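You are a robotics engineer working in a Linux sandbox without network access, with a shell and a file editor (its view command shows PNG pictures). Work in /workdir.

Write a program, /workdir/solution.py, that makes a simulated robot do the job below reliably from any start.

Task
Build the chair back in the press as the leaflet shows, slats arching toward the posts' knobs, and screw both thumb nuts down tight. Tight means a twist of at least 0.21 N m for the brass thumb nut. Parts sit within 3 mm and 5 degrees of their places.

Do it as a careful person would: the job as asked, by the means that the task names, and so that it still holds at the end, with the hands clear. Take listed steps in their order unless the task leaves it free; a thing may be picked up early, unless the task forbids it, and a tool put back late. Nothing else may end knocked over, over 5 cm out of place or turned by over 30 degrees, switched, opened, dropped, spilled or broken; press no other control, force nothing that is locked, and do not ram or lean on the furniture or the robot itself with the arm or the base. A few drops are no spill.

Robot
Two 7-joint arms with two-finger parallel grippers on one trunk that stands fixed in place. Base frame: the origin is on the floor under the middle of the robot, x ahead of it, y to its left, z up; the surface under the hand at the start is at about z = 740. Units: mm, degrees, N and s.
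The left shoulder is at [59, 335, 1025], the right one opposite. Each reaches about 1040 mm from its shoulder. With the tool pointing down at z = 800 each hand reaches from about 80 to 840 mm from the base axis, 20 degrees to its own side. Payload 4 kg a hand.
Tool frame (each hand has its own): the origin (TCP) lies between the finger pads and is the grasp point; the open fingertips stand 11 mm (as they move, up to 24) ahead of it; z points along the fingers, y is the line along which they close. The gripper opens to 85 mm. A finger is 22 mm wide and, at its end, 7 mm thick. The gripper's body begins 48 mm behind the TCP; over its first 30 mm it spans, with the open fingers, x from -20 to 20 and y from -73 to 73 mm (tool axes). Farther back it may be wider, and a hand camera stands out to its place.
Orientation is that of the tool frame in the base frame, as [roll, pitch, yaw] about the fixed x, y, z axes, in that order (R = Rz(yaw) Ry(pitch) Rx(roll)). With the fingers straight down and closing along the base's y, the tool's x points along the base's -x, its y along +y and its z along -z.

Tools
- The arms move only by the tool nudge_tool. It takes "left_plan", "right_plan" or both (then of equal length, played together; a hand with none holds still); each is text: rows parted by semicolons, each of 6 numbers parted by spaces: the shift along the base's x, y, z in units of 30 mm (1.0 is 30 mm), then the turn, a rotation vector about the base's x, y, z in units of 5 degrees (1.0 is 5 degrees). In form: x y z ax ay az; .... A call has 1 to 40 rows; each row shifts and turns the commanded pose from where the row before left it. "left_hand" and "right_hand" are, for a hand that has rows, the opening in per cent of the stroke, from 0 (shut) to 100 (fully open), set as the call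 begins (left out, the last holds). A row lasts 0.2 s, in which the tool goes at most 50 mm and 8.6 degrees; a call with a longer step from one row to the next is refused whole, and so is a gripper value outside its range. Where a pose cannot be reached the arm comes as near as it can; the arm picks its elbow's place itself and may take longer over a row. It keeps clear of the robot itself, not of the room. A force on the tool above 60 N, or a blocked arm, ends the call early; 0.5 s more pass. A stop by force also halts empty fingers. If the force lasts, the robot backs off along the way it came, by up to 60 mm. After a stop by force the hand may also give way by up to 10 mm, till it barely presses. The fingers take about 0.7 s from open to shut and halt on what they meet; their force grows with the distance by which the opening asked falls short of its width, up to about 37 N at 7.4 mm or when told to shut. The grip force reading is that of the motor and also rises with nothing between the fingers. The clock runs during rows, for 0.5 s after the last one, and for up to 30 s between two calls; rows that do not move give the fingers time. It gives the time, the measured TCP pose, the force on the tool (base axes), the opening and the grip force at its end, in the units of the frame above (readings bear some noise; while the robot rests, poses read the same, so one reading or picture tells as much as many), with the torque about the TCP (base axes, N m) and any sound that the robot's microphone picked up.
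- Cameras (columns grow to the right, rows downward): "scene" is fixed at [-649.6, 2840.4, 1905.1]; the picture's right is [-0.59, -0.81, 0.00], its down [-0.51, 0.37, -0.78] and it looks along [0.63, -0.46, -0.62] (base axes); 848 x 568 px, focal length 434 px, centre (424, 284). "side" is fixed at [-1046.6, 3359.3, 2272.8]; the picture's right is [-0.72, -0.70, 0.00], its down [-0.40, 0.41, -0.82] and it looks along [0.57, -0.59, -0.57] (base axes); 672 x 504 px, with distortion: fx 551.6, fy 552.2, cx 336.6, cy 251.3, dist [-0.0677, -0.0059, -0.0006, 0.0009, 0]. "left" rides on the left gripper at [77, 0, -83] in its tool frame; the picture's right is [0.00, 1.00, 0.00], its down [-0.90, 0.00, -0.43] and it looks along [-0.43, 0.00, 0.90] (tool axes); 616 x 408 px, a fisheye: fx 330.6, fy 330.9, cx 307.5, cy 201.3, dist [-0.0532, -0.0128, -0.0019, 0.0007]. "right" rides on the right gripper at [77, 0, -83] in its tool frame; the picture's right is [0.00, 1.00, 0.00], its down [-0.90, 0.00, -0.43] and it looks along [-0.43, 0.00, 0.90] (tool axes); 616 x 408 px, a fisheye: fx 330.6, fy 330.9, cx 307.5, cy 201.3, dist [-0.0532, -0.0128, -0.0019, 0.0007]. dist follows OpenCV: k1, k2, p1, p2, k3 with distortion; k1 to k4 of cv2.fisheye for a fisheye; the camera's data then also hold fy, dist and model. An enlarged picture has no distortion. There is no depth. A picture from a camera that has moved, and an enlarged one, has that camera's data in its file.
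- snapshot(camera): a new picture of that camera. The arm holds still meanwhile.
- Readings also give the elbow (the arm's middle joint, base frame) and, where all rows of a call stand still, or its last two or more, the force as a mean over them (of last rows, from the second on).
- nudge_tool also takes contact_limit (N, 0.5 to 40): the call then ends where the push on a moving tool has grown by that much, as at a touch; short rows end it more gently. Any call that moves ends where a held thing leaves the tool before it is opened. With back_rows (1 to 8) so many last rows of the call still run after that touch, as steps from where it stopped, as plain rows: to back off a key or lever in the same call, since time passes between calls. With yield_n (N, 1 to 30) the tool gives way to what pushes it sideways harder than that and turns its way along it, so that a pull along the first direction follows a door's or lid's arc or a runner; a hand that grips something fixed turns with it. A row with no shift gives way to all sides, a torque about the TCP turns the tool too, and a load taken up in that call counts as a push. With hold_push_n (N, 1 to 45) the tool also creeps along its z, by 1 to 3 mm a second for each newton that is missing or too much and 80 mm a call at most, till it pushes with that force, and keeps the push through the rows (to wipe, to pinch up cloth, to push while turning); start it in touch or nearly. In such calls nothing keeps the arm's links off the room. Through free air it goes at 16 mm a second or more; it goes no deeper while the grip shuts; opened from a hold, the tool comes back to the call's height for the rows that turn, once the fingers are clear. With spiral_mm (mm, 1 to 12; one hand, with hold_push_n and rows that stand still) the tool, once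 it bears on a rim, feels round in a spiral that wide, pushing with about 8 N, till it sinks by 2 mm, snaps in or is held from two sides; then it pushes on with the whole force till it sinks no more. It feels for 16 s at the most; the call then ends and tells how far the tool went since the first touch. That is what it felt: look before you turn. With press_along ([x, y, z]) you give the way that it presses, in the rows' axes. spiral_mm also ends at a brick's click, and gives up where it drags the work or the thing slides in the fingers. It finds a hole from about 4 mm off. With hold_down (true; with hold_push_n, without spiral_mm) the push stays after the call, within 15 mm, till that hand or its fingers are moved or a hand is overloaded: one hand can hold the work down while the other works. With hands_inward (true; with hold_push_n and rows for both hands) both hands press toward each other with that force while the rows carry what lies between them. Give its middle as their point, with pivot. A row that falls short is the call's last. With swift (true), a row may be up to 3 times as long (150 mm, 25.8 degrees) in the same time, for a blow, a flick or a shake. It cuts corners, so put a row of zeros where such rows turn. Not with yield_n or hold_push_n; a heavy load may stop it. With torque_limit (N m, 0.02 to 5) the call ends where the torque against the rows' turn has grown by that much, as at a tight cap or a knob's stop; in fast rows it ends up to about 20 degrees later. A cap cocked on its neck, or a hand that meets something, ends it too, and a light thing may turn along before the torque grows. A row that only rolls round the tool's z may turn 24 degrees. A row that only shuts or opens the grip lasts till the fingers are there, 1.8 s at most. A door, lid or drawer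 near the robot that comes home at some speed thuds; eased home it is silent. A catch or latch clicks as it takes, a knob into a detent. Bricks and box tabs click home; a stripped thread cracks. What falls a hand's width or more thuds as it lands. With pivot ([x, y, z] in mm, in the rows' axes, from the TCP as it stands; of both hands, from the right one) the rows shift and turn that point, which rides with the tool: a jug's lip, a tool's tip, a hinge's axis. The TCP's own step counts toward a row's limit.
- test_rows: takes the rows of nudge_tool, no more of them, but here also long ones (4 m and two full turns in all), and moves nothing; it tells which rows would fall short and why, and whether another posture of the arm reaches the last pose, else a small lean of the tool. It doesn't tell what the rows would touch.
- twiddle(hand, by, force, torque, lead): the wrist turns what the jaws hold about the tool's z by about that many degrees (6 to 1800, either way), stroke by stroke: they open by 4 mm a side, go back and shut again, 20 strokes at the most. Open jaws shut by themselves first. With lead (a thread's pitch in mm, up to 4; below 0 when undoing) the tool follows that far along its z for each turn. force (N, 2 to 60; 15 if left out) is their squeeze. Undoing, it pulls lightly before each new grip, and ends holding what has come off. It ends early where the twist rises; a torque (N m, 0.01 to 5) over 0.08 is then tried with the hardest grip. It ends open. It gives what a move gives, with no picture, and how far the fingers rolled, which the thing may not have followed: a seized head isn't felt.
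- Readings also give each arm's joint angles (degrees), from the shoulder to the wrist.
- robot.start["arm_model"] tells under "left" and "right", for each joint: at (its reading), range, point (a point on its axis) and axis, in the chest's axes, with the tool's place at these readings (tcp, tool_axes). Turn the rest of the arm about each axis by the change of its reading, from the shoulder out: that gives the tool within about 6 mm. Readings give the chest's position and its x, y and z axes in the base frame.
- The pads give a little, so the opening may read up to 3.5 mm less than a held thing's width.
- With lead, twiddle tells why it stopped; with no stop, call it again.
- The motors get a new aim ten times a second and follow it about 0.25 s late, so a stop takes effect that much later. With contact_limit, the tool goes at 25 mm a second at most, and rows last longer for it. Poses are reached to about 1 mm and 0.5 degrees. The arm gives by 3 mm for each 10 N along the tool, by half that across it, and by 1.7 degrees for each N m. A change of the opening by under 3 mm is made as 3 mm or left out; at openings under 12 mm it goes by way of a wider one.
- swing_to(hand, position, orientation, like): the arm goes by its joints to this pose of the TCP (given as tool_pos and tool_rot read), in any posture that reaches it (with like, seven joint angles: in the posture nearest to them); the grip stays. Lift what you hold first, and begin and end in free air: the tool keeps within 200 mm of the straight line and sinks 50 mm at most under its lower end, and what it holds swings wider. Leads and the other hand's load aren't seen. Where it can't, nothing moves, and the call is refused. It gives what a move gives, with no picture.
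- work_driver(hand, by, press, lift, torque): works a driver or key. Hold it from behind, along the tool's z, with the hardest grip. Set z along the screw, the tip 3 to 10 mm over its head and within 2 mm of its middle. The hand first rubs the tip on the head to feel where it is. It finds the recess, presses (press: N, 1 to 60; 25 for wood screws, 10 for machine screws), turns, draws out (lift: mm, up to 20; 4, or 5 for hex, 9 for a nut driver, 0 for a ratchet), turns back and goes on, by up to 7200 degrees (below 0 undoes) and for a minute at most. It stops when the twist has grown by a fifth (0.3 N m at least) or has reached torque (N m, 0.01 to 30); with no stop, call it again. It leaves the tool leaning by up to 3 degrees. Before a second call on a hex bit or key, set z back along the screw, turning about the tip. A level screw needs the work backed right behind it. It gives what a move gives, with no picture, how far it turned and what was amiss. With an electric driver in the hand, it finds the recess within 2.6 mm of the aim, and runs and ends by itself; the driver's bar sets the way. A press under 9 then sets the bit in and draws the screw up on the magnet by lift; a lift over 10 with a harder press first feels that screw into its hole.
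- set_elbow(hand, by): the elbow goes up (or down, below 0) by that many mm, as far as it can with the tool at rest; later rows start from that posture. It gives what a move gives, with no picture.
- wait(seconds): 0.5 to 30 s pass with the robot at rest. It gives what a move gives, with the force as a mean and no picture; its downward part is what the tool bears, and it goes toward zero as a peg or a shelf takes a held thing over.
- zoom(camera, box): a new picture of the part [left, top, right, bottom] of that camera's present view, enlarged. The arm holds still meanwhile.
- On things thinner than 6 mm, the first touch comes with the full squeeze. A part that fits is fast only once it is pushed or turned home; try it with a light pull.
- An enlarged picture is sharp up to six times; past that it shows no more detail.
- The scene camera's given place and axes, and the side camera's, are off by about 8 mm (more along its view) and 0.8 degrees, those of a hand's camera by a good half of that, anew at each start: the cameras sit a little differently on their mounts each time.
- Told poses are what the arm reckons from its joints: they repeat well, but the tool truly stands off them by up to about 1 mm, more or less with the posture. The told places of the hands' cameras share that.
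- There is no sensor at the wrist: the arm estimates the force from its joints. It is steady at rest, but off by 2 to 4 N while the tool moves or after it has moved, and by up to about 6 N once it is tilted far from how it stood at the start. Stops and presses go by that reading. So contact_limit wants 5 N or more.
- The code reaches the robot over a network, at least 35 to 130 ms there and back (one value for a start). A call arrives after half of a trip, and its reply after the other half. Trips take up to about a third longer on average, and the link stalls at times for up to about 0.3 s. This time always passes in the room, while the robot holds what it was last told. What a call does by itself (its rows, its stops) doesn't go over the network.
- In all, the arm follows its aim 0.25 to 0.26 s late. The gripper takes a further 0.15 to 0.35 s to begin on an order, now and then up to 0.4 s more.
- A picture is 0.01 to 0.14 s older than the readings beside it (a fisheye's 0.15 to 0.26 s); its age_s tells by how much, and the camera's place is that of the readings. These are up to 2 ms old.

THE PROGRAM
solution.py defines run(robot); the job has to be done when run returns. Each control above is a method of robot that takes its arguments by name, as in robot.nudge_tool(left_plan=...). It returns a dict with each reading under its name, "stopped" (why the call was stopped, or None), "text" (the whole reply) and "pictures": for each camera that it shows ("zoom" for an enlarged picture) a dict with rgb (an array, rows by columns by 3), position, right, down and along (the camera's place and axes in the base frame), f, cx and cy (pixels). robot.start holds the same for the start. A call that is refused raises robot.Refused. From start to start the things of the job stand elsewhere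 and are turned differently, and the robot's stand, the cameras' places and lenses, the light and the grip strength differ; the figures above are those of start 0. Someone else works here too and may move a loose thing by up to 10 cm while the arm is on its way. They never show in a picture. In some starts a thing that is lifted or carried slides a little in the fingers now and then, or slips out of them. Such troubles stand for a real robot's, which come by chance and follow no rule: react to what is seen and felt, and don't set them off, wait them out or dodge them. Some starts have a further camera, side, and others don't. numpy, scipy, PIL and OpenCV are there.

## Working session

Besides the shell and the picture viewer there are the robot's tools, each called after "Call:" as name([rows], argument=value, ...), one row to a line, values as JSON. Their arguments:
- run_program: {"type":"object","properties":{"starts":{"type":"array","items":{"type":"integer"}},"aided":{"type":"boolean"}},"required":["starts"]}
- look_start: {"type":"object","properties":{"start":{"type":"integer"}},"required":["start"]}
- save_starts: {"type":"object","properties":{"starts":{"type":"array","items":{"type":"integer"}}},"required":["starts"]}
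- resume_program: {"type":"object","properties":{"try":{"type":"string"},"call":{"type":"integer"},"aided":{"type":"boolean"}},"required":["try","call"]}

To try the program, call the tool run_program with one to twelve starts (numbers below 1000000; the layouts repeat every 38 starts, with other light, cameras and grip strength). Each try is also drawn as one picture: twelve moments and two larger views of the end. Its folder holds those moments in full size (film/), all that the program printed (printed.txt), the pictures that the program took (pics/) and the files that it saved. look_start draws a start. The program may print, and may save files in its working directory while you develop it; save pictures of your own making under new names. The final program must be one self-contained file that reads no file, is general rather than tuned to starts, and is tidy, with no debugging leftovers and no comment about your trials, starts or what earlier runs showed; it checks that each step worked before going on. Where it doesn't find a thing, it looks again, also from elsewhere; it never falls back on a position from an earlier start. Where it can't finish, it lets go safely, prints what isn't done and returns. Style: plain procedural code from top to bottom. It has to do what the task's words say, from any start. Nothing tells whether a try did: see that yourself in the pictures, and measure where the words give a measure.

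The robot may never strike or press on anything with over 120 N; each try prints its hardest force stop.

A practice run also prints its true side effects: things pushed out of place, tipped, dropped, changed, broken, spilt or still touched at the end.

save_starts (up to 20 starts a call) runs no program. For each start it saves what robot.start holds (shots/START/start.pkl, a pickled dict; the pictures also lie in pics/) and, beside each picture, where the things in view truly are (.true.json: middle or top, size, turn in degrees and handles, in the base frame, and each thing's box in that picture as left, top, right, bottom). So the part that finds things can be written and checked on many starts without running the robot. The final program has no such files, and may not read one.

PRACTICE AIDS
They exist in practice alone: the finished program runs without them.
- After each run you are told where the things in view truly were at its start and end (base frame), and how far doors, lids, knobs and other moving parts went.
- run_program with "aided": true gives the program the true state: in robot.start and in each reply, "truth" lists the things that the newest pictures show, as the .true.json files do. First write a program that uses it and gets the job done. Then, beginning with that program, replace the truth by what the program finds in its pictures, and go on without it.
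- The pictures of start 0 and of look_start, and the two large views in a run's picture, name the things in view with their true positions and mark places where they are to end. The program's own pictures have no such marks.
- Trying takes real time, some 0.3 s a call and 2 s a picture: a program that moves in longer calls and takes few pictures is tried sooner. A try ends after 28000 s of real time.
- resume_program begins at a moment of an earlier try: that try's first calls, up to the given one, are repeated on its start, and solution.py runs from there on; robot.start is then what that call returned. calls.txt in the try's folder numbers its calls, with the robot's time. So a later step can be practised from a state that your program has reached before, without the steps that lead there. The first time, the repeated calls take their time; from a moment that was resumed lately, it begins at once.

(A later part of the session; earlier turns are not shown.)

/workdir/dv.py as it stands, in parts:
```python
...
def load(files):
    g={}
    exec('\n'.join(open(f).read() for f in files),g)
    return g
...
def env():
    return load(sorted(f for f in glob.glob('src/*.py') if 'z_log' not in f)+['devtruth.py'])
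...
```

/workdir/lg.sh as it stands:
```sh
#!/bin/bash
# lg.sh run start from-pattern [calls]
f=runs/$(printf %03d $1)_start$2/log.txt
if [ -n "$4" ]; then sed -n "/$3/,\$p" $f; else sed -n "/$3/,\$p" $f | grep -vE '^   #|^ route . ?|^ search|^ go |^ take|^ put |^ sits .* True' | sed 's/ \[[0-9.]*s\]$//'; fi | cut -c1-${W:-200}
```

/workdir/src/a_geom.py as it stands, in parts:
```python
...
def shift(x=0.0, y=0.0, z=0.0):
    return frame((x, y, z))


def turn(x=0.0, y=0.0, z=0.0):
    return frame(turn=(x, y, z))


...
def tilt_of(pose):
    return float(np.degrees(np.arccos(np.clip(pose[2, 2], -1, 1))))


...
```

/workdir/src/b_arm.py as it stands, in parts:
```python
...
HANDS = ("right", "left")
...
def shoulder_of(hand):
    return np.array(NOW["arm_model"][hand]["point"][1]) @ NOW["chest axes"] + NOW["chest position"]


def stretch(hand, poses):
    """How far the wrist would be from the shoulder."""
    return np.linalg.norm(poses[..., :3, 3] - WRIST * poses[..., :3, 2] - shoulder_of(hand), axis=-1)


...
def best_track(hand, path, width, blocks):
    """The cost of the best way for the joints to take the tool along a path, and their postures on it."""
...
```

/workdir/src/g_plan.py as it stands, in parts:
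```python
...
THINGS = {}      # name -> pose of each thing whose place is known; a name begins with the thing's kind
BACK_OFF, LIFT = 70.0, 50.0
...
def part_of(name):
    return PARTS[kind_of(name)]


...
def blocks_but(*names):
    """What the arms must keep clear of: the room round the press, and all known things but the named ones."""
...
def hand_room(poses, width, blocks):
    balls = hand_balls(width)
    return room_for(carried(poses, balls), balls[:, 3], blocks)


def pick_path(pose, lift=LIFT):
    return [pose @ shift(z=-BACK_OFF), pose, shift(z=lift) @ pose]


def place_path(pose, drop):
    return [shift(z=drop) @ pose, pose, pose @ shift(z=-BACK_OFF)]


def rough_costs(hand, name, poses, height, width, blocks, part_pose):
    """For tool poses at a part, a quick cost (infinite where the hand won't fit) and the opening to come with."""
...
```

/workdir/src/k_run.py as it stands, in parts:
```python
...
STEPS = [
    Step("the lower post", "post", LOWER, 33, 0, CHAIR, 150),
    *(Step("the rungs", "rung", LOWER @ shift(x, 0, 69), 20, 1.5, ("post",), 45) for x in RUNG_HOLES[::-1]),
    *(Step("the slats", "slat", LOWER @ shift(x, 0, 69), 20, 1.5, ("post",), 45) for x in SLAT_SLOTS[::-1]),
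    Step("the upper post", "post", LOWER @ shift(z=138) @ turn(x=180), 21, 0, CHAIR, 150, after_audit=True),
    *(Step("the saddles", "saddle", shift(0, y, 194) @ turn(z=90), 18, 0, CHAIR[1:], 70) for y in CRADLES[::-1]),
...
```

```bash
cd /workdir; W=230 ./lg.sh 38 65 '=== 10 built' 1 | sed -n '1,/left the tool/p' | grep -v "look_for\|^ sits .* True\|^ route\|^ go \|^ sits [sr]" | sed 's/J \[[^]]*\]//; s/ \[[0-9.]*s\]$//' | grep -v "swing\|nudge r" | cut -c1-200 | tail -62
```

```text
 choose_grasp saddle 0 none
 choose_grasp saddle 0 none
 choose_grasp saddle 0 none
 choose_grasp saddle 0 none
 choose_grasp saddle 0 none
 choose_grasp saddle 0 none
 choose_grasp saddle 0 none
 choose_grasp saddle 0 none
 choose_grasp saddle 0 none
 choose_grasp saddle 0 none
 choose_grasp saddle 0 none
 choose_grasp saddle 0 none
 choose_grasp saddle 0 none
 choose_grasp saddle 0 none
 choose_grasp saddle 0 none
 choose_grasp saddle 0 none
 choose_grasp saddle 0 none
 choose_grasp saddle 0 none
 choose_grasp saddle 0 none
 choose_grasp saddle 0 none
 choose_grasp saddle 0 none
 choose_grasp saddle 0 none
 choose_grasp saddle 0 none
 choose_grasp saddle 0 none
 choose_grasp saddle 0 none
 choose_grasp saddle 0 none
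 choose_grasp saddle 0 none
 choose_grasp saddle 0 none
 choose_grasp saddle 0 none
 choose_grasp saddle 0 none
 choose_grasp saddle 0 none
 choose_grasp saddle 0 none
 choose_grasp saddle 0 none
 choose_grasp saddle 0 none
 choose_grasp saddle 0 none
 choose_grasp saddle 0 none
 choose_grasp saddle 0 none
 choose_grasp saddle 0 none
 choose_grasp saddle 0 none
 choose_grasp saddle 0 none
 choose_grasp saddle 0 none
 choose_grasp saddle 0 none
 choose_grasp saddle 0 none
 choose_grasp saddle 0 none
 choose_grasp saddle 0 none
 choose_grasp saddle 0 none
 choose_grasp saddle 0 none
 choose_grasp saddle 0 none
 choose_grasp saddle 0 none
 choose_grasp saddle 0 none
 choose_grasp saddle 0 none
 choose_grasp saddle 0 none
 choose_grasp saddle 0 none
 choose_grasp saddle 0 none
 choose_grasp saddle 0 none
 choose_grasp saddle 0 none
 choose_grasp saddle 0 none
 plan_stopover none
  !! plan_drag raised Trouble('found no way to take a saddle')
  !! build raised Trouble('found no way to take a saddle')
   #637 785s nudge l [299.1, 495.2, 1220.6] [179.9, -25.1, 35.2] F [0.5, 0.0, -1.1] T [0.0, -0.04, 0.07] w 85.3   
=== end clock 785 real 1357
```

```bash
cd /workdir; W=230 ./lg.sh 38 75 '=== 10 built' 1 | sed -n '1,/build raised/p' | grep -v "look_for\|^ sits .* True\|^ route\|^ go \|^ sits [sr]" | sed 's/J \[[^]]*\]//; s/ \[[0-9.]*s\]$//' | grep -v "swing\|nudge r\|look_at" | cut -c1-200 | tail -48
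```

```text
 choose_grasp bar right cost 4.3 w30/46/46 pick (601.8 -4.7 765.6 y83.6 t50.0) place (702.8 -2.6 971.6 y89.9 t50.0)
   #369 520s nudge l [649.5, 330.4, 983.8] [165.2, 15.9, 104.0] F [-1.2, -2.2, -1.0] T [0.24, -0.36, -0.02] w 85.0   
  fit162 still_there bar l sure 0.77 ev 60 moved [ 0.1 -0.6  0.   0.   0.  -0.2] -> (603.3 7.4 750.0 y83.4 t0.0) true bar d[-1.7  0.4  0. ] y-96.0 t0
  fit163 still_there bar rr sure 0.50 ev 85 moved [ 1.7 -0.2  0.   0.   0.   0.1] -> (604.9 7.2 750.0 y83.5 t0.0) true bar d[-0.1  0.2  0. ] y-96.0 t0
 take 
   #381 537s nudge l [298.8, 495.4, 1220.8] [179.9, -25.1, 35.2] F [-1.1, -0.6, -0.7] T [0.02, -0.28, -0.12] w 85.0   
   #386 547s nudge l [463.5, 268.7, 1089.9] [-153.4, -37.3, -59.1] F [-0.4, -3.5, -0.6] T [0.03, -0.1, 0.33] w 85.0   
  fit164 bearings  rr sure 0.63 ev 13 moved [ 0.1  2.1  0.2  0.   0.  -0. ] -> (702.9 12.2 946.2 y-0.0 t0.0) 
  fit165 bearings  l sure 0.57 ev 82 moved [ 0.7  1.1 -0.4  0.   0.   0.1] -> (690.1 271.3 945.6 y0.1 t0.0) 
  fit166 measure_hold bar rrl sure 0.49 ev 74 moved [ 0.   2.  -1.   0.5  0.   0.1] -> (670.9 12.5 1027.7 y90.0 t0.8) true bar d[-0.1  1.5 -0.3] y-90.0 t0
  fit167 measure_hold bar rrl sure 0.57 ev 81 moved [ 0.   2.5 -1.6  0.3 -0.   0.2] -> (670.9 12.9 1027.1 y90.0 t0.6) true bar d[-0.1  1.9 -0.9] y-90.0 t0
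  fit168 measure_hold bar rrl sure 0.43 ev 75 moved [ 0.   0.  -0.4 -1.   0.   0.1] -> (702.6 11.8 985.6 y89.7 t1.6) true bar d[ 0.6  0.8 -0.4] y-90.0 t2
  fit169 measure_hold bar rrl sure 0.46 ev 77 moved [ 0.   0.1  0.2 -1.2  0.1  0.1] -> (702.6 11.8 986.1 y89.8 t1.8) true bar d[0.6 0.8 0.1] y-90.0 t2
  fit170 measure_hold bar rrl sure 0.25 ev 46 moved [-0.1 -1.3 -1.9 -2.3  0.  -0.2] -> (702.7 10.9 968.4 y89.7 t3.5) true bar d[-0.3 -0.1 -2.6] y-90.0 t6
  fit171 measure_hold bar rrl sure 0.55 ev 89 moved [ 0.   0.   1.2 -4.3  0.1  0. ] -> (702.8 12.2 971.6 y89.9 t5.5) true bar d[-0.2  1.2  0.6] y-90.0 t6
 sits bar False [-0.1  0.  15.4 -5.5 -0.4  0. ]
 goes_in False
   #404 571s nudge l [439.3, 98.7, 1019.0] [-147.6, 18.0, -137.4] F [-0.2, -2.9, -0.7] T [0.28, -0.07, 0.25] w 85.0   
 audit 
   #416 576s nudge l [514.6, 321.4, 1149.2] [149.5, 48.6, 164.3] F [-0.1, -1.9, -2.2] T [0.05, -0.66, 0.08] w 85.0   
  fit192 bearings  rr sure 0.39 ev 2 moved [-0.1 -0.8 -0.1  0.   0.   0. ] -> (702.7 9.3 945.9 y0.0 t0.0) 
  fit193 bearings  l sure 0.46 ev 53 moved [ 1.1  0.4 -1.8  0.   0.  -0. ] -> (690.4 270.5 944.2 y-0.0 t0.0) 
  fit194 measure_hold bar rrl sure 0.16 ev -30 moved [ 0.1  1.5  1.3  1.  -0.1 -0.1] -> (678.0 4.6 994.1 y87.8 t2.6) true bar d[-1.  -8.4 12.1] y-96.0 t8
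  fit195 measure_hold bar rrl sure 0.13 ev -8 moved [-0.2  5.6 -8.9 -5.4  0.5  0.1] -> (677.7 8.7 984.0 y88.0 t6.1) true bar d[-1.3 -4.3  2. ] y-96.0 t8
   #422 582s nudge l [482.5, 61.8, 1093.2] [-170.0, 47.2, 177.2] F [-0.5, -1.5, -1.3] T [0.0, -0.21, 0.13] w 85.0   
 audit 
   #435 587s nudge l [533.0, 353.7, 1130.8] [165.3, 49.3, 178.3] F [-0.1, -1.2, -2.2] T [-0.05, -0.49, -0.08] w 85.0   
  fit216 bearings  rr sure 0.54 ev 3 moved [ 0.3  0.1  0.   0.   0.  -0. ] -> (703.1 10.2 946.0 y-0.0 t0.0) 
  fit217 bearings  l sure 0.44 ev 50 moved [ 0.4  0.5 -1.1  0.   0.   0.1] -> (689.8 270.7 944.9 y0.1 t0.0) 
  fit218 measure_hold bar rrl sure 0.11 ev -31 moved [-0.2  1.2 -0.4  0.5  0.1 -0. ] -> (728.3 6.3 993.1 y92.4 t4.2) true bar d[ 1.3 -6.7 12.1] y-84.0 t8
  fit219 measure_hold bar rrl sure 0.15 ev -28 moved [ 0.2  0.4  2.4 -5.1 -0.2  0.3] -> (728.7 5.5 995.8 y92.7 t7.4) true bar d[ 1.7 -7.5 14.8] y-84.0 t8
  fit220 measure_hold bar rrl sure 0.14 ev -12 moved [-0.1 -0.7 -3.  -0.6  0.  -0. ] -> (704.3 3.7 992.2 y90.0 t0.4) true bar d[ 0.3 -8.3 11.2] y-90.0 t7
  fit221 measure_hold bar rrl sure 0.12 ev 25 moved [  0.1   0.7 -16.9  -4.    0.    0.5] -> (704.4 5.1 978.3 y90.5 t3.6) true bar d[ 0.4 -6.9 -2.7] y-90.0 t7
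 sits bar False [ 1.5 -5.7  7.2  0.4 -0.3  0.2]
 goes_in False
   #449 608s nudge l [484.5, 80.4, 1082.6] [-173.1, 45.1, 169.8] F [-1.1, -3.8, -1.0] T [0.19, -0.3, 0.45] w 85.0   
 audit 
   #462 612s nudge l [542.5, 256.4, 1129.8] [-154.4, 35.8, -137.6] F [-1.1, -0.5, -2.1] T [-0.15, -0.51, -0.08] w 85.0   
  fit242 bearings  rr sure 0.00 ev -inf moved [-2.1  0.2 -0.   0.   0.   0.1] -> (700.7 10.3 946.0 y0.1 t0.0) 
  fit243 bearings  l sure 0.52 ev 57 moved [ 0.7  0.5  0.   0.   0.  -0. ] -> (690.1 270.6 946.0 y-0.0 t0.0) 
  fit244 measure_hold bar rrl sure 0.21 ev -18 moved [ 0.2  0.7  3.   0.8 -0.1 -0.3] -> (681.7 8.4 1001.9 y88.8 t4.8) true bar d[-0.3 -4.6 17.9] y-95.0 t8
  fit245 measure_hold bar rrl sure 0.31 ev -2 moved [  0.3  -2.2 -13.2   0.7  -0.   -0.3] -> (681.8 5.5 985.8 y88.9 t5.0) true bar d[-0.2 -7.5  1.8] y-95.0 t8
  fit246 measure_hold bar rrl sure 0.23 ev -23 moved [ 0.   0.2  1.5  0.1 -0.   0.1] -> (705.5 6.3 996.9 y89.6 t0.8) true bar d[ 0.5 -4.7 16.9] y-89.0 t7
  fit247 measure_hold bar rrl sure 0.19 ev 8 moved [  0.4  -3.6 -12.2  -1.5  -0.    0.2] -> (705.8 2.5 983.2 y89.7 t1.4) true bar d[ 0.8 -8.5  3.2] y-89.0 t7
 sits bar False [ 2.7 -4.   7.4  0.3 -0.7 -0.3]
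 goes_in False
  !! put raised Trouble('the bar slipped out of the fingers')
  !! build raised Trouble('the bar slipped out of the fingers')
```

```bash
cd /workdir; sed -n '/^=== 10 built/,/left the tool/p' runs/038_start65/log.txt | sed '/left the tool/q' | grep -v "look_for\|^ sits .* True\|^ route\|^ go \|^ sits [sr]\|swing\|nudge r\|look_at\|audit" | sed 's/J \[[^]]*\]//; s/ \[[0-9.]*s\]$//; s/T \[[^]]*\]//'  | cut -c1-190 | tail -58
```

```text
   #384 499s nudge l [611.6, -13.8, 765.1] [-179.4, -50.0, -90.5] F [-0.7, -1.0, 1.1]  w 29.9  {'left_hand': 0.0} 
   #385 500s nudge l [611.8, -13.9, 815.4] [-179.4, -50.0, -90.5] F [0.4, -0.9, -1.4]  w 29.9   
 take 
   #390 510s nudge l [680.4, -50.3, 1044.3] [179.6, -50.2, -89.9] F [-0.2, -1.9, -2.0]  w 29.9   
  fit170 bearings  ll sure 0.40 ev 7 moved [ 2.2 -1.7  0.2  0.   0.   0.1] -> (705.4 -42.4 946.2 y0.1 t0.0) 
  fit171 bearings  r sure 0.62 ev 81 moved [-0.   1.2  0.7  0.   0.   0.2] -> (715.7 -299.5 946.7 y0.2 t0.0) 
  fit172 measure_hold bar llr sure 0.51 ev 77 moved [ 0.2 -0.3 -0.4 -0.3 -0.  -0.1] -> (680.5 -63.4 1028.3 y-90.3 t0.5) true bar d[ 0.5 -2.4 -0.7] y-91.0 t1
  fit173 measure_hold bar llr sure 0.59 ev 65 moved [-0.1 -0.5  3.8  0.7  0.  -0.1] -> (680.2 -63.5 1032.4 y-90.3 t0.6) true bar d[ 0.2 -2.5  3.4] y-91.0 t1
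   #396 516s nudge l [704.9, -29.6, 1020.5] [-179.9, -49.6, -90.3] F [-0.6, -1.4, -2.2]  w 29.9   
   #397 517s nudge l [705.0, -29.6, 1020.0] [-179.9, -49.6, -90.3] F [-0.4, -1.5, -2.4]  w 29.9   
   #398 518s nudge l [705.8, -28.8, 1020.3] [179.7, -50.0, -89.5] F [-0.1, -1.6, -2.0]  w 29.9   
   #399 527s nudge l [705.0, -29.4, 1002.3] [179.6, -49.9, -89.5] F [-1.0, -2.9, -1.1]  w 29.9  {'contact_limit': 9} 
  fit174 measure_hold bar llr sure 0.30 ev 69 moved [ 0.1 -0.1 -0.6  1.7  0.   0.2] -> (705.2 -42.5 985.7 y-89.8 t1.6) true bar d[ 1.2 -2.5 -1.3] y-90.0 t2
  fit175 measure_hold bar llr sure 0.32 ev 75 moved [ 0.1  0.1  0.1  2.1 -0.   0.2] -> (705.3 -42.3 986.4 y-89.8 t1.9) true bar d[ 1.3 -2.3 -0.6] y-90.0 t2
 goes_in False
   #403 529s nudge l [704.4, -31.7, 1030.6] [178.8, -49.3, -89.1] F [-0.1, -7.3, -16.1]  w 29.9   
   #404 530s nudge l [673.4, -31.1, 1034.9] [179.9, -49.6, -88.3] F [4.3, -11.6, -13.1]  w 32.5   
  fit196 bearings  ll sure 0.09 ev -5 moved [ 1.9 -2.7  0.3  0.   0.   0.1] -> (705.0 -43.4 946.3 y0.1 t0.0) 
  fit197 bearings  r sure 0.68 ev 130 moved [ 0.2 -0.   0.5  0.   0.  -0.1] -> (715.9 -300.8 946.5 y-0.1 t0.0) 
  fit198 measure_hold bar llr sure 0.20 ev -19 moved [ 0.   2.2  2.5 -0.8 -0.   0.2] -> (673.1 -42.1 1024.8 y-88.5 t0.9) true bar d[0.1 2.9 5.8] y-83.0 t9
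  fit199 measure_hold bar llr sure 0.44 ev -9 moved [-0.1  2.1  0.   4.   0.  -0. ] -> (673.1 -42.1 1022.3 y-88.6 t4.0) true bar d[0.1 2.9 3.3] y-83.0 t9
   #423 540s nudge l [679.4, -15.1, 1042.2] [179.9, -50.2, -89.4] F [3.5, -17.1, -6.6]  w 31.2   
  fit220 bearings  ll sure 0.23 ev 1 moved [-0.3 -0.  -0.   0.   0.   0.2] -> (702.8 -40.7 946.0 y0.2 t0.0) 
  fit221 bearings  r sure 0.62 ev 98 moved [ 0.2  0.5  0.1  0.   0.  -0. ] -> (715.9 -300.3 946.1 y-0.0 t0.0) 
  fit222 measure_hold bar llr sure 0.20 ev -32 moved [-0.  -0.5 -1.3  0.  -0.   0. ] -> (679.8 -28.5 1025.7 y-89.7 t0.6) true bar d[-1.2 15.5  9.7] y-85.0 t8
  fit223 measure_hold bar llr sure 0.10 ev -53 moved [  0.1 -13.6  -5.    4.3   0.   -0. ] -> (680.0 -41.5 1022.0 y-89.7 t3.7) true bar d[-1.   2.5  6. ] y-85.0 t8
   #442 550s nudge l [707.9, -12.4, 1017.5] [180.0, -48.8, -89.7] F [-1.1, 15.6, -1.0]  w 29.9   
   #443 551s nudge l [705.1, -24.8, 1020.5] [179.8, -49.2, -89.8] F [-0.1, 15.9, -1.5]  w 29.9   
   #444 552s nudge l [704.2, -26.2, 1019.4] [-179.9, -49.9, -90.2] F [-0.2, 16.2, -1.6]  w 29.9   
   #445 561s nudge l [703.5, -27.5, 1006.0] [-179.6, -50.2, -90.4] F [-2.0, 15.2, 3.6]  w 29.9  {'contact_limit': 13} 
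  fit224 measure_hold bar llr sure 0.44 ev 94 moved [ 0.2 -0.9 -8.8  1.   0.1  0.6] -> (704.0 -41.4 981.3 y-89.7 t0.6) true bar d[ 1.  -0.4  1.3] y-90.0 t0
  fit225 measure_hold bar llr sure 0.42 ev 93 moved [ 0.2 -0.9 -9.3  0.8  0.1  0.6] -> (703.9 -41.5 980.8 y-89.7 t0.4) true bar d[ 0.9 -0.5  0.8] y-90.0 t0
   #449 563s nudge l [703.4, -28.9, 988.4] [-179.3, -50.7, -90.9] F [-3.0, -2.2, -1.9]  w 29.9  {'contact_limit': 13} STOP stopped in row 7 (left hand): the force on the tool changed by as m
  fit226 measure_hold bar llr sure 0.44 ev 93 moved [-0.2  2.5 -1.7  3.1  0.1  0.3] -> (703.7 -40.5 962.1 y-89.6 t3.1) true bar d[ 0.7 -0.5 -0.9] y-90.0 t4
  fit227 measure_hold bar llr sure 0.35 ev 89 moved [-0.1 -8.1 -1.8  3.6  0.1  0.3] -> (703.8 -51.2 962.0 y-89.6 t3.6) true bar d[  0.8 -11.2  -1. ] y-90.0 t4
 sits bar False [ 0.6  0.2  6.1  3.1 -0.3  0.7]
 goes_in False
   #453 566s nudge l [704.8, -28.9, 990.1] [174.3, -49.8, -85.7] F [-2.7, -1.2, -2.5]  w 29.9   STOP stopped in row 7 (left hand): the arm was blocked; the commanded pose is now the measured
   #454 568s nudge l [707.2, -29.0, 990.9] [167.8, -52.2, -84.4] F [-3.1, -1.1, -1.9]  w 30.4   STOP stopped in row 6 (left hand): the arm was blocked; the commanded pose is now the measured
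  fit248 bearings  ll sure 0.38 ev 6 moved [-0.2  0.7  0.   0.   0.  -0.1] -> (702.9 -40.0 946.0 y-0.1 t0.0) 
  fit249 bearings  r sure 0.62 ev 103 moved [0.6 0.6 0.3 0.  0.  0. ] -> (716.2 -300.2 946.3 y0.0 t0.0) 
  fit250 measure_hold bar llr sure 0.16 ev -29 moved [ 0.1  0.2  0.  -0.7  0.1  0.2] -> (703.0 -41.0 965.3 y-93.3 t7.8) true bar d[ 0.  -1.   0.3] y-90.0 t5
  fit251 measure_hold bar llr sure 0.35 ev -13 moved [-0.6 -9.3  0.  -0.7  0.2  0.3] -> (702.3 -50.5 965.3 y-93.3 t7.8) true bar d[ -0.7 -10.5   0.3] y-90.0 t5
   #473 578s nudge l [704.4, -27.9, 992.6] [175.9, -53.3, -88.1] F [-1.3, -1.6, -4.2]  w 29.9   STOP stopped in row 4 (left hand): the arm was blocked; the commanded pose is now the measured
   #474 580s nudge l [704.1, -27.9, 992.9] [176.3, -53.4, -88.2] F [5.9, -6.1, -14.6]  w 29.9   
   #475 581s nudge l [704.5, -27.9, 993.6] [175.5, -53.8, -87.2] F [1.4, -2.6, -4.1]  w 29.9   STOP stopped in row 2 (left hand): the arm was blocked; the commanded pose is now the measured 
   #476 590s nudge l [704.4, -27.4, 982.9] [175.8, -54.4, -87.4] F [0.4, 0.0, 8.5]  w 29.9  {'contact_limit': 15} 
  fit252 measure_hold bar llr sure 0.41 ev 102 moved [ 0.3  2.2 -0.2  1.5 -0.2  0.3] -> (703.6 -38.5 957.2 y-89.8 t2.6) true bar d[0.6 1.5 1.2] y-90.0 t0
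  fit253 measure_hold bar llr sure 0.44 ev 107 moved [-0.1  2.2 -1.9  1.1  0.1  0.3] -> (703.2 -38.5 955.6 y-89.7 t2.7) true bar d[ 0.2  1.5 -0.4] y-90.0 t0
 sits bar False [  0.6   1.5 -30.8   0.9   2.4   0.7]
 goes_in False
   #480 592s nudge l [703.6, -28.0, 1054.1] [175.2, -53.9, -87.1] F [-0.4, -2.1, -2.6]  w 29.9   
   #481 594s nudge l [702.5, 3.1, 1054.3] [179.7, -55.7, -91.2] F [1.4, -1.8, -2.2]  w 29.9   
  fit274 bearings  ll sure 0.50 ev 9 moved [ 0.  -0.   0.   0.   0.   0.1] -> (703.2 -40.7 946.0 y0.1 t0.0) 
  fit275 bearings  r sure 0.30 ev 39 moved [ 0.6  3.1 -0.2  0.   0.  -0. ] -> (716.3 -297.7 945.8 y-0.0 t0.0) 
  fit276 measure_hold bar llr sure 0.47 ev 107 moved [ 0.   0.   0.3 -0.4  0.1  0.1] -> (702.6 -8.8 1029.0 y-90.3 t0.8) true bar d[0.6 2.2 2. ] y-91.0 t2
  fit277 measure_hold bar llr sure 0.47 ev 107 moved [ 0.  -0.   0.2 -0.4  0.1  0.1] -> (702.6 -8.8 1029.0 y-90.3 t0.8) true bar d[0.6 2.2 2. ] y-91.0 t2
   #500 604s nudge l [703.0, -29.3, 1029.5] [-179.9, -55.2, -91.5] F [0.2, -1.4, 0.3]  w 0.0   STOP heard: thud, thud | stopped in row 4 (left hand): the held thing left the tool; the comman
```

```bash
cd /workdir; sed -n '/^=== 10 built/,$p' runs/038_start42/log.txt | grep -v "look_for\|^ sits .* True\|^ route\|^ go \|^ sits [sr]\|swing\|nudge\|look_at\|audit" | sed 's/J \[[^]]*\]//; s/ \[[0-9.]*s\]$//; s/T \[[^]]*\]//'  | cut -c1-170 | uniq -c | head -50
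```

```text
      1 === 10 built, at call 391 clock 591 real 963 missing []
      1  search 
      1  sits bar False [ -91.4  -15.8 -206.    -0.    -0.  -177.9]
      3  choose_grasp bar none
      1  choose_grasp bar left cost 2.1 w30/46/46 pick (661.3 -48.8 768.3 y-88.0 t30.0) place (478.1 -62.8 768.3 y-91.9 t30.0)
      2  choose_grasp bar none
      1  choose_grasp bar right cost 2.0 w30/46/46 pick (661.6 -58.6 766.6 y92.0 t10.0) place (528.2 -12.6 766.6 y95.8 t10.0)
      2  choose_grasp bar none
      1  choose_grasp bar right cost 2.0 w30/46/46 pick (661.6 -58.6 766.6 y92.0 t10.0) place (477.7 -12.5 766.6 y83.9 t10.0)
      2  choose_grasp bar none
      1  choose_grasp bar left cost 2.1 w30/46/46 pick (661.3 -48.8 768.3 y-88.0 t30.0) place (502.4 -62.8 768.3 y-86.4 t30.0)
      2  choose_grasp bar none
      1  choose_grasp bar right cost 1.9 w30/46/46 pick (661.6 -58.6 766.6 y92.0 t10.0) place (527.7 -12.6 766.6 y83.9 t10.0)
      2  choose_grasp bar none
      1  choose_grasp bar right cost 1.9 w30/46/46 pick (661.6 -58.6 766.6 y92.0 t10.0) place (552.5 -42.6 766.6 y79.4 t10.0)
      2  choose_grasp bar none
      1  choose_grasp bar right cost 2.1 w30/46/46 pick (661.6 -58.6 766.6 y92.0 t10.0) place (578.6 -42.5 766.6 y108.1 t10.0)
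      2  choose_grasp bar none
      1  choose_grasp bar right cost 1.8 w30/46/46 pick (661.6 -58.6 766.6 y92.0 t10.0) place (577.5 -42.6 766.6 y78.1 t10.0)
      2  choose_grasp bar none
      1  choose_grasp bar right cost 2.1 w30/46/46 pick (661.6 -58.6 766.6 y92.0 t10.0) place (478.3 77.5 766.6 y97.7 t10.0)
      2  choose_grasp bar none
      1  choose_grasp bar right cost 1.7 w30/46/46 pick (661.6 -58.6 766.6 y92.0 t10.0) place (652.8 -12.7 766.6 y85.4 t10.0)
      2  choose_grasp bar none
      1  choose_grasp bar right cost 2.3 w30/46/46 pick (661.6 -58.6 766.6 y92.0 t10.0) place (527.8 -132.6 766.6 y91.0 t10.0)
      2  choose_grasp bar none
      1  choose_grasp bar right cost 2.1 w30/46/46 pick (661.6 -58.6 766.6 y92.0 t10.0) place (502.2 -102.5 766.6 y72.8 t10.0)
      2  choose_grasp bar none
      1  plan_stopover none
      1  plan_drag right (661.6 -56.6 792.2 y75.0 t180.0) [-10.61  10.61   0.  ]
      1 === 10 built, at call 414 clock 647 real 1072 missing ['bar']
      1  spot bar 0.74(654 -49 -88) 0.61(651 -21 -88)
      1  spot bar 0.44(648 136 -87) 0.43(648 109 -88)
      1   fit167 recognise bar l sure 0.12 ev 30 moved [-0.1 -1.5  0.   0.   0.  -0.6] -> (648.1 135.1 750.0 y-87.6 t0.0) 
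      1   fit168 recognise bar l sure 0.11 ev 34 moved [ 1.  -0.8  0.   0.   0.   0.3] -> (649.2 108.4 750.0 y-87.7 t0.0) 
      1  spot bar 0.90(655 -48 -88) 0.53(725 -53 -89)
      1   fit169 recognise bar r sure 0.40 ev 115 moved [-2.3 -1.4  0.   0.   0.   0.2] -> (652.8 -49.6 750.0 y-87.8 t0.0) true bar d[-1.2 -2.6  0. ] y-88.0 t0
      1  spot bar 0.49(654 -48 -88) 0.43(659 -235 -88)
      1   fit170 recognise bar r sure 0.22 ev 6 moved [-0.2 -2.9  0.   0.   0.   0.2] -> (659.6 -238.8 750.0 y-87.8 t0.0) 
      1  spot bar 0.63(652 -48 -88) 0.51(652 -20 -88)
      1  spot bar 0.87(655 -48 -88) 0.53(780 -28 -89)
      1   fit171 recognise bar l sure 0.50 ev 108 moved [ 1.  -4.8  0.   0.   0.   0.3] -> (656.3 -53.0 750.0 y-87.7 t0.0) true bar d[ 2.3 -6.   0. ] y-88.0 t0
      1  search 
      1  sits bar False [ -96.7  -12.3 -206.    -0.    -0.  -177.6]
      3  choose_grasp bar none
      1  choose_grasp bar right cost 1.4 w30/46/46 pick (656.3 -55.1 766.6 y92.3 t10.0) place (527.4 -102.5 766.6 y78.0 t10.0)
      2  choose_grasp bar none
      1  choose_grasp bar right cost 1.6 w30/46/46 pick (656.3 -55.1 766.6 y92.3 t10.0) place (478.0 -102.5 766.6 y93.6 t10.0)
      2  choose_grasp bar none
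      1  choose_grasp bar right cost 1.3 w30/46/46 pick (656.3 -55.1 766.6 y92.3 t10.0) place (527.8 -42.6 766.6 y86.7 t10.0)
```

```bash
cd /workdir; python3 - <<'EOF'
import pickle,numpy as np
P=pickle.load(open('presses.pkl','rb'))
from collections import defaultdict
d=defaultdict(list)
for i in range(38): d[(int(round((P[i][0,3]-3)/50)*50+3),int(round((P[i][1,3]-10)/50)*50+10))].append(i)
for k in sorted(d): print(k,d[k])
EOF
cat > st.py <<'EOF'
import os; os.environ['OMP_NUM_THREADS']='1'
from dv import *
import numpy as np
np.set_printoptions(precision=1,suppress=True,linewidth=200)
def state(run,start,call):
    g=env(); st=pickle.load(open('runs/%03d_start%d/state%d.pkl'%(run,start,call),'rb'))
    g['THINGS'].update(st['THINGS']); g['BUILT'].update({n:g['STEPS'][k] for n,k in st['BUILT'].items()}); g['RIDERS'].clear(); g['RIDERS'].update(st['RIDERS'])
    for k in('MOUNT_ERROR','AIM','LENS','NOW','LAST_SEEN'): g[k].update(st[k])
    return g
EOF
cat > /tmp/t.py <<'EOF'
import sys; sys.path.insert(0,'/workdir')
from st import *
g=state(38,42,391); globals().update(g)
print(THINGS['press'][:3,3], shoulder_of('left'), shoulder_of('right'))
step=STEPS[10]; goal=THINGS['press']@step.place; blocks=blocks_but('bar'); alike=part_of('bar')['alike']
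for hand in HANDS:
  for (grasp,w,c) in part_of('bar')['grasps']:
    p=tilt_of(grasp@turn(x=180))
    if p<45: continue
    places=goal@alike@grasp; picks=THINGS['bar']@alike@grasp
    a=rough_costs(hand,'bar',picks,LIFT,w,blocks,THINGS['bar'])[0]; b,wd=rough_costs(hand,'bar',places,73,w,blocks,goal)
    k=np.argmin(b); ka=np.argmin(a)
    if np.isfinite(b[k]): print(hand,round(p),grasp[:3,3],'pick',a.min().round(1),hand_room(picks[:1],46,blocks[:1]),'place',b.min().round(1),stretch(hand,shift(z=73)@places[k]).round(),best_track(hand,place_path(places[k],73),46,blocks)[0], best_track(hand,pick_path(picks[ka]),46,blocks)[0])
EOF
python3 /tmp/t.py
```

```text
(603, -90) [8]
(603, -40) [13, 16, 17, 29]
(603, 10) [0, 19, 22, 24, 31]
(653, -40) [6, 9, 12, 30, 32]
(653, 10) [10, 36]
(703, -90) [33]
(703, -40) [5, 27]
(703, 10) [2, 3, 14, 21, 25, 26, 28, 34, 35, 37]
(753, -90) [18, 23]
(753, -40) [4, 15]
(753, 10) [7, 11, 20]
(803, -40) [1]
[752.9 -40.8 740. ] [  62.9  334.7 1024.7] [  56.1 -333.6 1024.7]
left 50 [-50.4   0.   13.7] pick inf [1.] place 2.8 729.0 6.079726513526988 1.1356951627876883
```

```bash
cd /workdir; ls runs/038_start65/state*.pkl | sed 's/.*state//' | sort -n | tr '\n' ' '; sed -n 1000,1006p runs/038_start65/log.txt | cut -c1-200;  sed -n '1048,1336p' runs/038_start65/log.txt | grep -v "^   #\|look_round saddle\|^ route" | sed 's/ \[[0-9.]*s\]$//' | cut -c1-190 | grep -v "glimpse" | tail -48
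```

```text
20.pkl 72.pkl 105.pkl 133.pkl 159.pkl 201.pkl 231.pkl 256.pkl 303.pkl 329.pkl 357.pkl 508.pkl 550.pkl 633.pkl    #532 644s nudge r [353.1, -86.3, 942.5] [-177.6, -35.3, -1.0] F [-0.9, -2.6, 0.8] T [0.22, -0.19, 0.32] w 85.3 J [-58, -25, -100, 131, -1, 17, -47]  
 look_at right True cost 1.4 [2.1s]
  fit321 examine bar rrrr sure 0.38 ev 176 moved [ -0.8   1.1 -13.    0.4   0.4   0. ] -> (548.4 -38.6 751.9 y88.3 t0.6) true bar d[-1.6 -1.6  1.9] y-91.0 t0 [0.1s]
  fit322 examine bar rrrr sure 0.47 ev 209 moved [ 0.1  2.3 -0.  -0.   0.4 -0. ] -> (548.5 -36.4 751.9 y88.3 t0.9) true bar d[-1.5  0.6  1.9] y-91.0 t0 [0.1s]
 examine (548.3 -38.5 750.0 y88.3 t0.0) [5.3s]
 hunt (548.3 -38.5 750.0 y88.3 t0.0) [49.7s]
 search  [49.7s]
  fit453 examine saddle 0 ll sure 0.17 ev -41 moved [-0.3 -0.3  0.5 -2.2  0.7  0.1] -> (640.4 334.3 947.4 y-65.5 t172.5) 
  fit454 examine saddle 0 ll sure 0.12 ev -38 moved [  1.9   0.3 -16.5  20.5   8.7   2. ] -> (641.0 337.8 934.4 y113.9 t112.3) 
  fit455 examine saddle 0 ll sure 0.18 ev -26 moved [ 0.3 -1.  -0.4  1.4  0.5 -1.6] -> (641.4 336.9 934.1 y112.2 t113.7) 
  fit456 examine saddle 0 ll sure 0.09 ev -54 moved [  1.8   0.3 -15.4   1.8  -2.1   0.2] -> (642.2 335.8 935.5 y-139.0 t89.0) 
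  fit457 examine saddle 0 ll sure 0.11 ev -60 moved [ 0.8 -3.6 -0.2  0.8  1.4  0.7] -> (643.1 332.2 935.3 y-103.8 t87.7) 
 examine none
 look_at left True cost 0.1
  fit458 examine saddle 0 ll sure 0.21 ev -27 moved [ -0.    0.1   0.1   2.1 -11.1   5.4] -> (656.3 198.3 947.5 y5.7 t11.3) 
  fit459 examine saddle 0 ll sure 0.24 ev -15 moved [2.6 0.4 0.2 0.6 1.  0.3] -> (658.8 198.7 947.7 y5.9 t10.5) 
  fit460 examine saddle 0 ll sure 0.17 ev -35 moved [-0.5  1.3  2.8  3.3 -8.6  4.7] -> (655.8 199.5 950.2 y5.0 t170.8) 
  fit461 examine saddle 0 ll sure 0.18 ev -21 moved [ 1.2  0.5 -0.  -0.2  1.8 -1.5] -> (657.0 200.0 950.2 y3.5 t172.5) 
  fit462 examine saddle 0 ll sure 0.25 ev -35 moved [ 0.3 -0.7 -1.5  6.4 -0.   1.2] -> (659.1 199.9 947.9 y90.5 t88.4) 
  fit463 examine saddle 0 ll sure 0.24 ev -23 moved [ 1.1  0.8 -0.3  0.9 -0.7 -1.9] -> (660.1 200.7 947.6 y83.2 t87.5) 
  fit464 examine saddle 0 ll sure 0.21 ev -24 moved [-0.6  1.6  3.3 -9.  -5.4  1.2] -> (667.1 202.1 952.7 y121.5 t96.6) 
  fit465 examine saddle 0 ll sure 0.22 ev -23 moved [-0.2  0.6 -0.2  0.6  0.9  0.8] -> (666.9 202.7 952.5 y119.5 t95.6) 
 examine none
 look_at right True cost 0.1
 spot saddle 0.67(613 -101 -50) 0.52(723 203 0) 0.48(626 -218 -50) 0.47(731 -208 0)
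 look_at right True cost 0.1
  fit482 examine saddle 0 rr sure 0.25 ev -15 moved [ -2.9  -0.4 -10.5  -4.5  -4.4   1.4] -> (613.6 -97.1 756.0 y-51.1 t6.3) true saddle d[-3.4  2.9  2. ] y128.0 t90
  fit483 examine saddle 0 rr sure 0.34 ev 7 moved [ 1.2 -1.3 -0.3  3.5  2.1 -1.9] -> (614.8 -98.4 755.7 y-53.1 t2.5) true saddle d[-2.2  1.6  1.7] y128.0 t90
  fit484 examine saddle 0 rr sure 0.33 ev -5 moved [ -3.   -0.4 -10.8  -0.1  -0.3   0. ] -> (614.8 -98.9 755.7 y-53.0 t179.7) true saddle d[-2.2  1.1  1.7] y128.0 t90
  fit485 examine saddle 0 rr sure 0.33 ev -4 moved [-0.1  0.3 -0.1 -0.5 -0.7 -0.1] -> (614.7 -98.6 755.6 y-53.1 t178.8) true saddle d[-2.3  1.4  1.6] y128.0 t90
  fit486 examine saddle 0 rr sure 0.52 ev 52 moved [ -3.9  -0.6 -14.   -0.    0.2  -0. ] -> (615.9 -100.2 754.4 y-173.8 t90.1) true saddle d[-1.1 -0.2  0.4] y128.0 t90
  fit487 examine saddle 0 rr sure 0.51 ev 71 moved [ 0.6 -0.4 -0.5  0.   0.7  0.6] -> (616.5 -100.6 754.0 y-179.6 t90.5) true saddle d[-0.5 -0.6 -0. ] y128.0 t90
  fit488 examine saddle 0 rr sure 0.42 ev 28 moved [ -3.9  -0.6 -14.3  -0.3   0.8   0.1] -> (615.8 -100.3 754.1 y21.8 t89.8) true saddle d[-1.2 -0.3  0.1] y128.0 t90
  fit489 examine saddle 0 rr sure 0.38 ev 33 moved [ 0.3  0.  -0.3 -0.5 -0.1 -0.4] -> (616.1 -100.2 753.8 y49.4 t90.2) true saddle d[-0.9 -0.2 -0.2] y128.0 t90
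 examine (615.8 -100.3 754.0 y-53.0 t90.0)
 hunt (615.8 -100.3 754.0 y-53.0 t90.0)
 look_at right True cost 0.0
 look_at left True cost 0.2
 look_round none
 look_at right True cost 0.0
 spot saddle 0.56(547 -265 0) 0.56(672 -278 0) 0.51(620 -98 -50) 0.50(552 -118 0)
 look_at right True cost 0.1
  fit521 examine saddle 1 rr sure 0.28 ev 5 moved [  0.1   1.5 -11.2  -0.1   1.5   0.2] -> (614.7 -99.1 755.7 y-52.2 t1.5) true saddle d[-2.3  0.9  1.7] y128.0 t90
  fit522 examine saddle 1 rr sure 0.35 ev 13 moved [-0.3  0.3  0.1 -0.4 -0.3 -0.9] -> (614.3 -98.7 755.7 y-53.1 t1.2) true saddle d[-2.7  1.3  1.7] y128.0 t90
  fit523 examine saddle 1 rr sure 0.38 ev 6 moved [  0.1   1.6 -11.5  -0.7  -0.1  -0. ] -> (614.7 -99.2 755.3 y-52.3 t179.3) true saddle d[-2.3  0.8  1.3] y128.0 t90
  fit524 examine saddle 1 rr sure 0.37 ev 14 moved [-0.2 -0.1  0.2  0.1  0.  -0.5] -> (614.5 -99.3 755.5 y-52.8 t179.5) true saddle d[-2.5  0.7  1.5] y128.0 t90
  fit525 examine saddle 1 rr sure 0.54 ev 67 moved [  0.2   2.  -14.4   0.1   0.5   0.1] -> (615.6 -100.8 754.4 y169.2 t90.4) true saddle d[-1.4 -0.8  0.4] y128.0 t90
  fit526 examine saddle 1 rr sure 0.54 ev 77 moved [ 0.4 -0.3 -0.1 -0.1  0.1  0.1] -> (616.0 -101.1 754.3 y176.8 t90.4) true saddle d[-1.  -1.1  0.3] y128.0 t90
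  fit527 examine saddle 1 rr sure 0.36 ev 31 moved [  0.2   2.  -14.9  -0.2   1.1   0.1] -> (615.6 -100.7 754.0 y10.1 t89.5) true saddle d[-1.4 -0.7 -0. ] y128.0 t90
  fit528 examine saddle 1 rr sure 0.46 ev 45 moved [ 0.6 -0.4 -0.2 -0.1  0.   0.1] -> (616.2 -101.0 753.8 y12.6 t89.5) true saddle d[-0.8 -1.  -0.2] y128.0 t90
 examine (615.6 -100.8 754.0 y-52.6 t90.0)
 hunt (615.6 -100.8 754.0 y-52.6 t90.0)
 search 
 sits saddle 0 False [ -88.1 -189.6 -180.   -35.1  106.  -105.8]
 sits saddle 1 False [ -88.2 -190.1 -180.   -35.5  105.8 -105.6]
```

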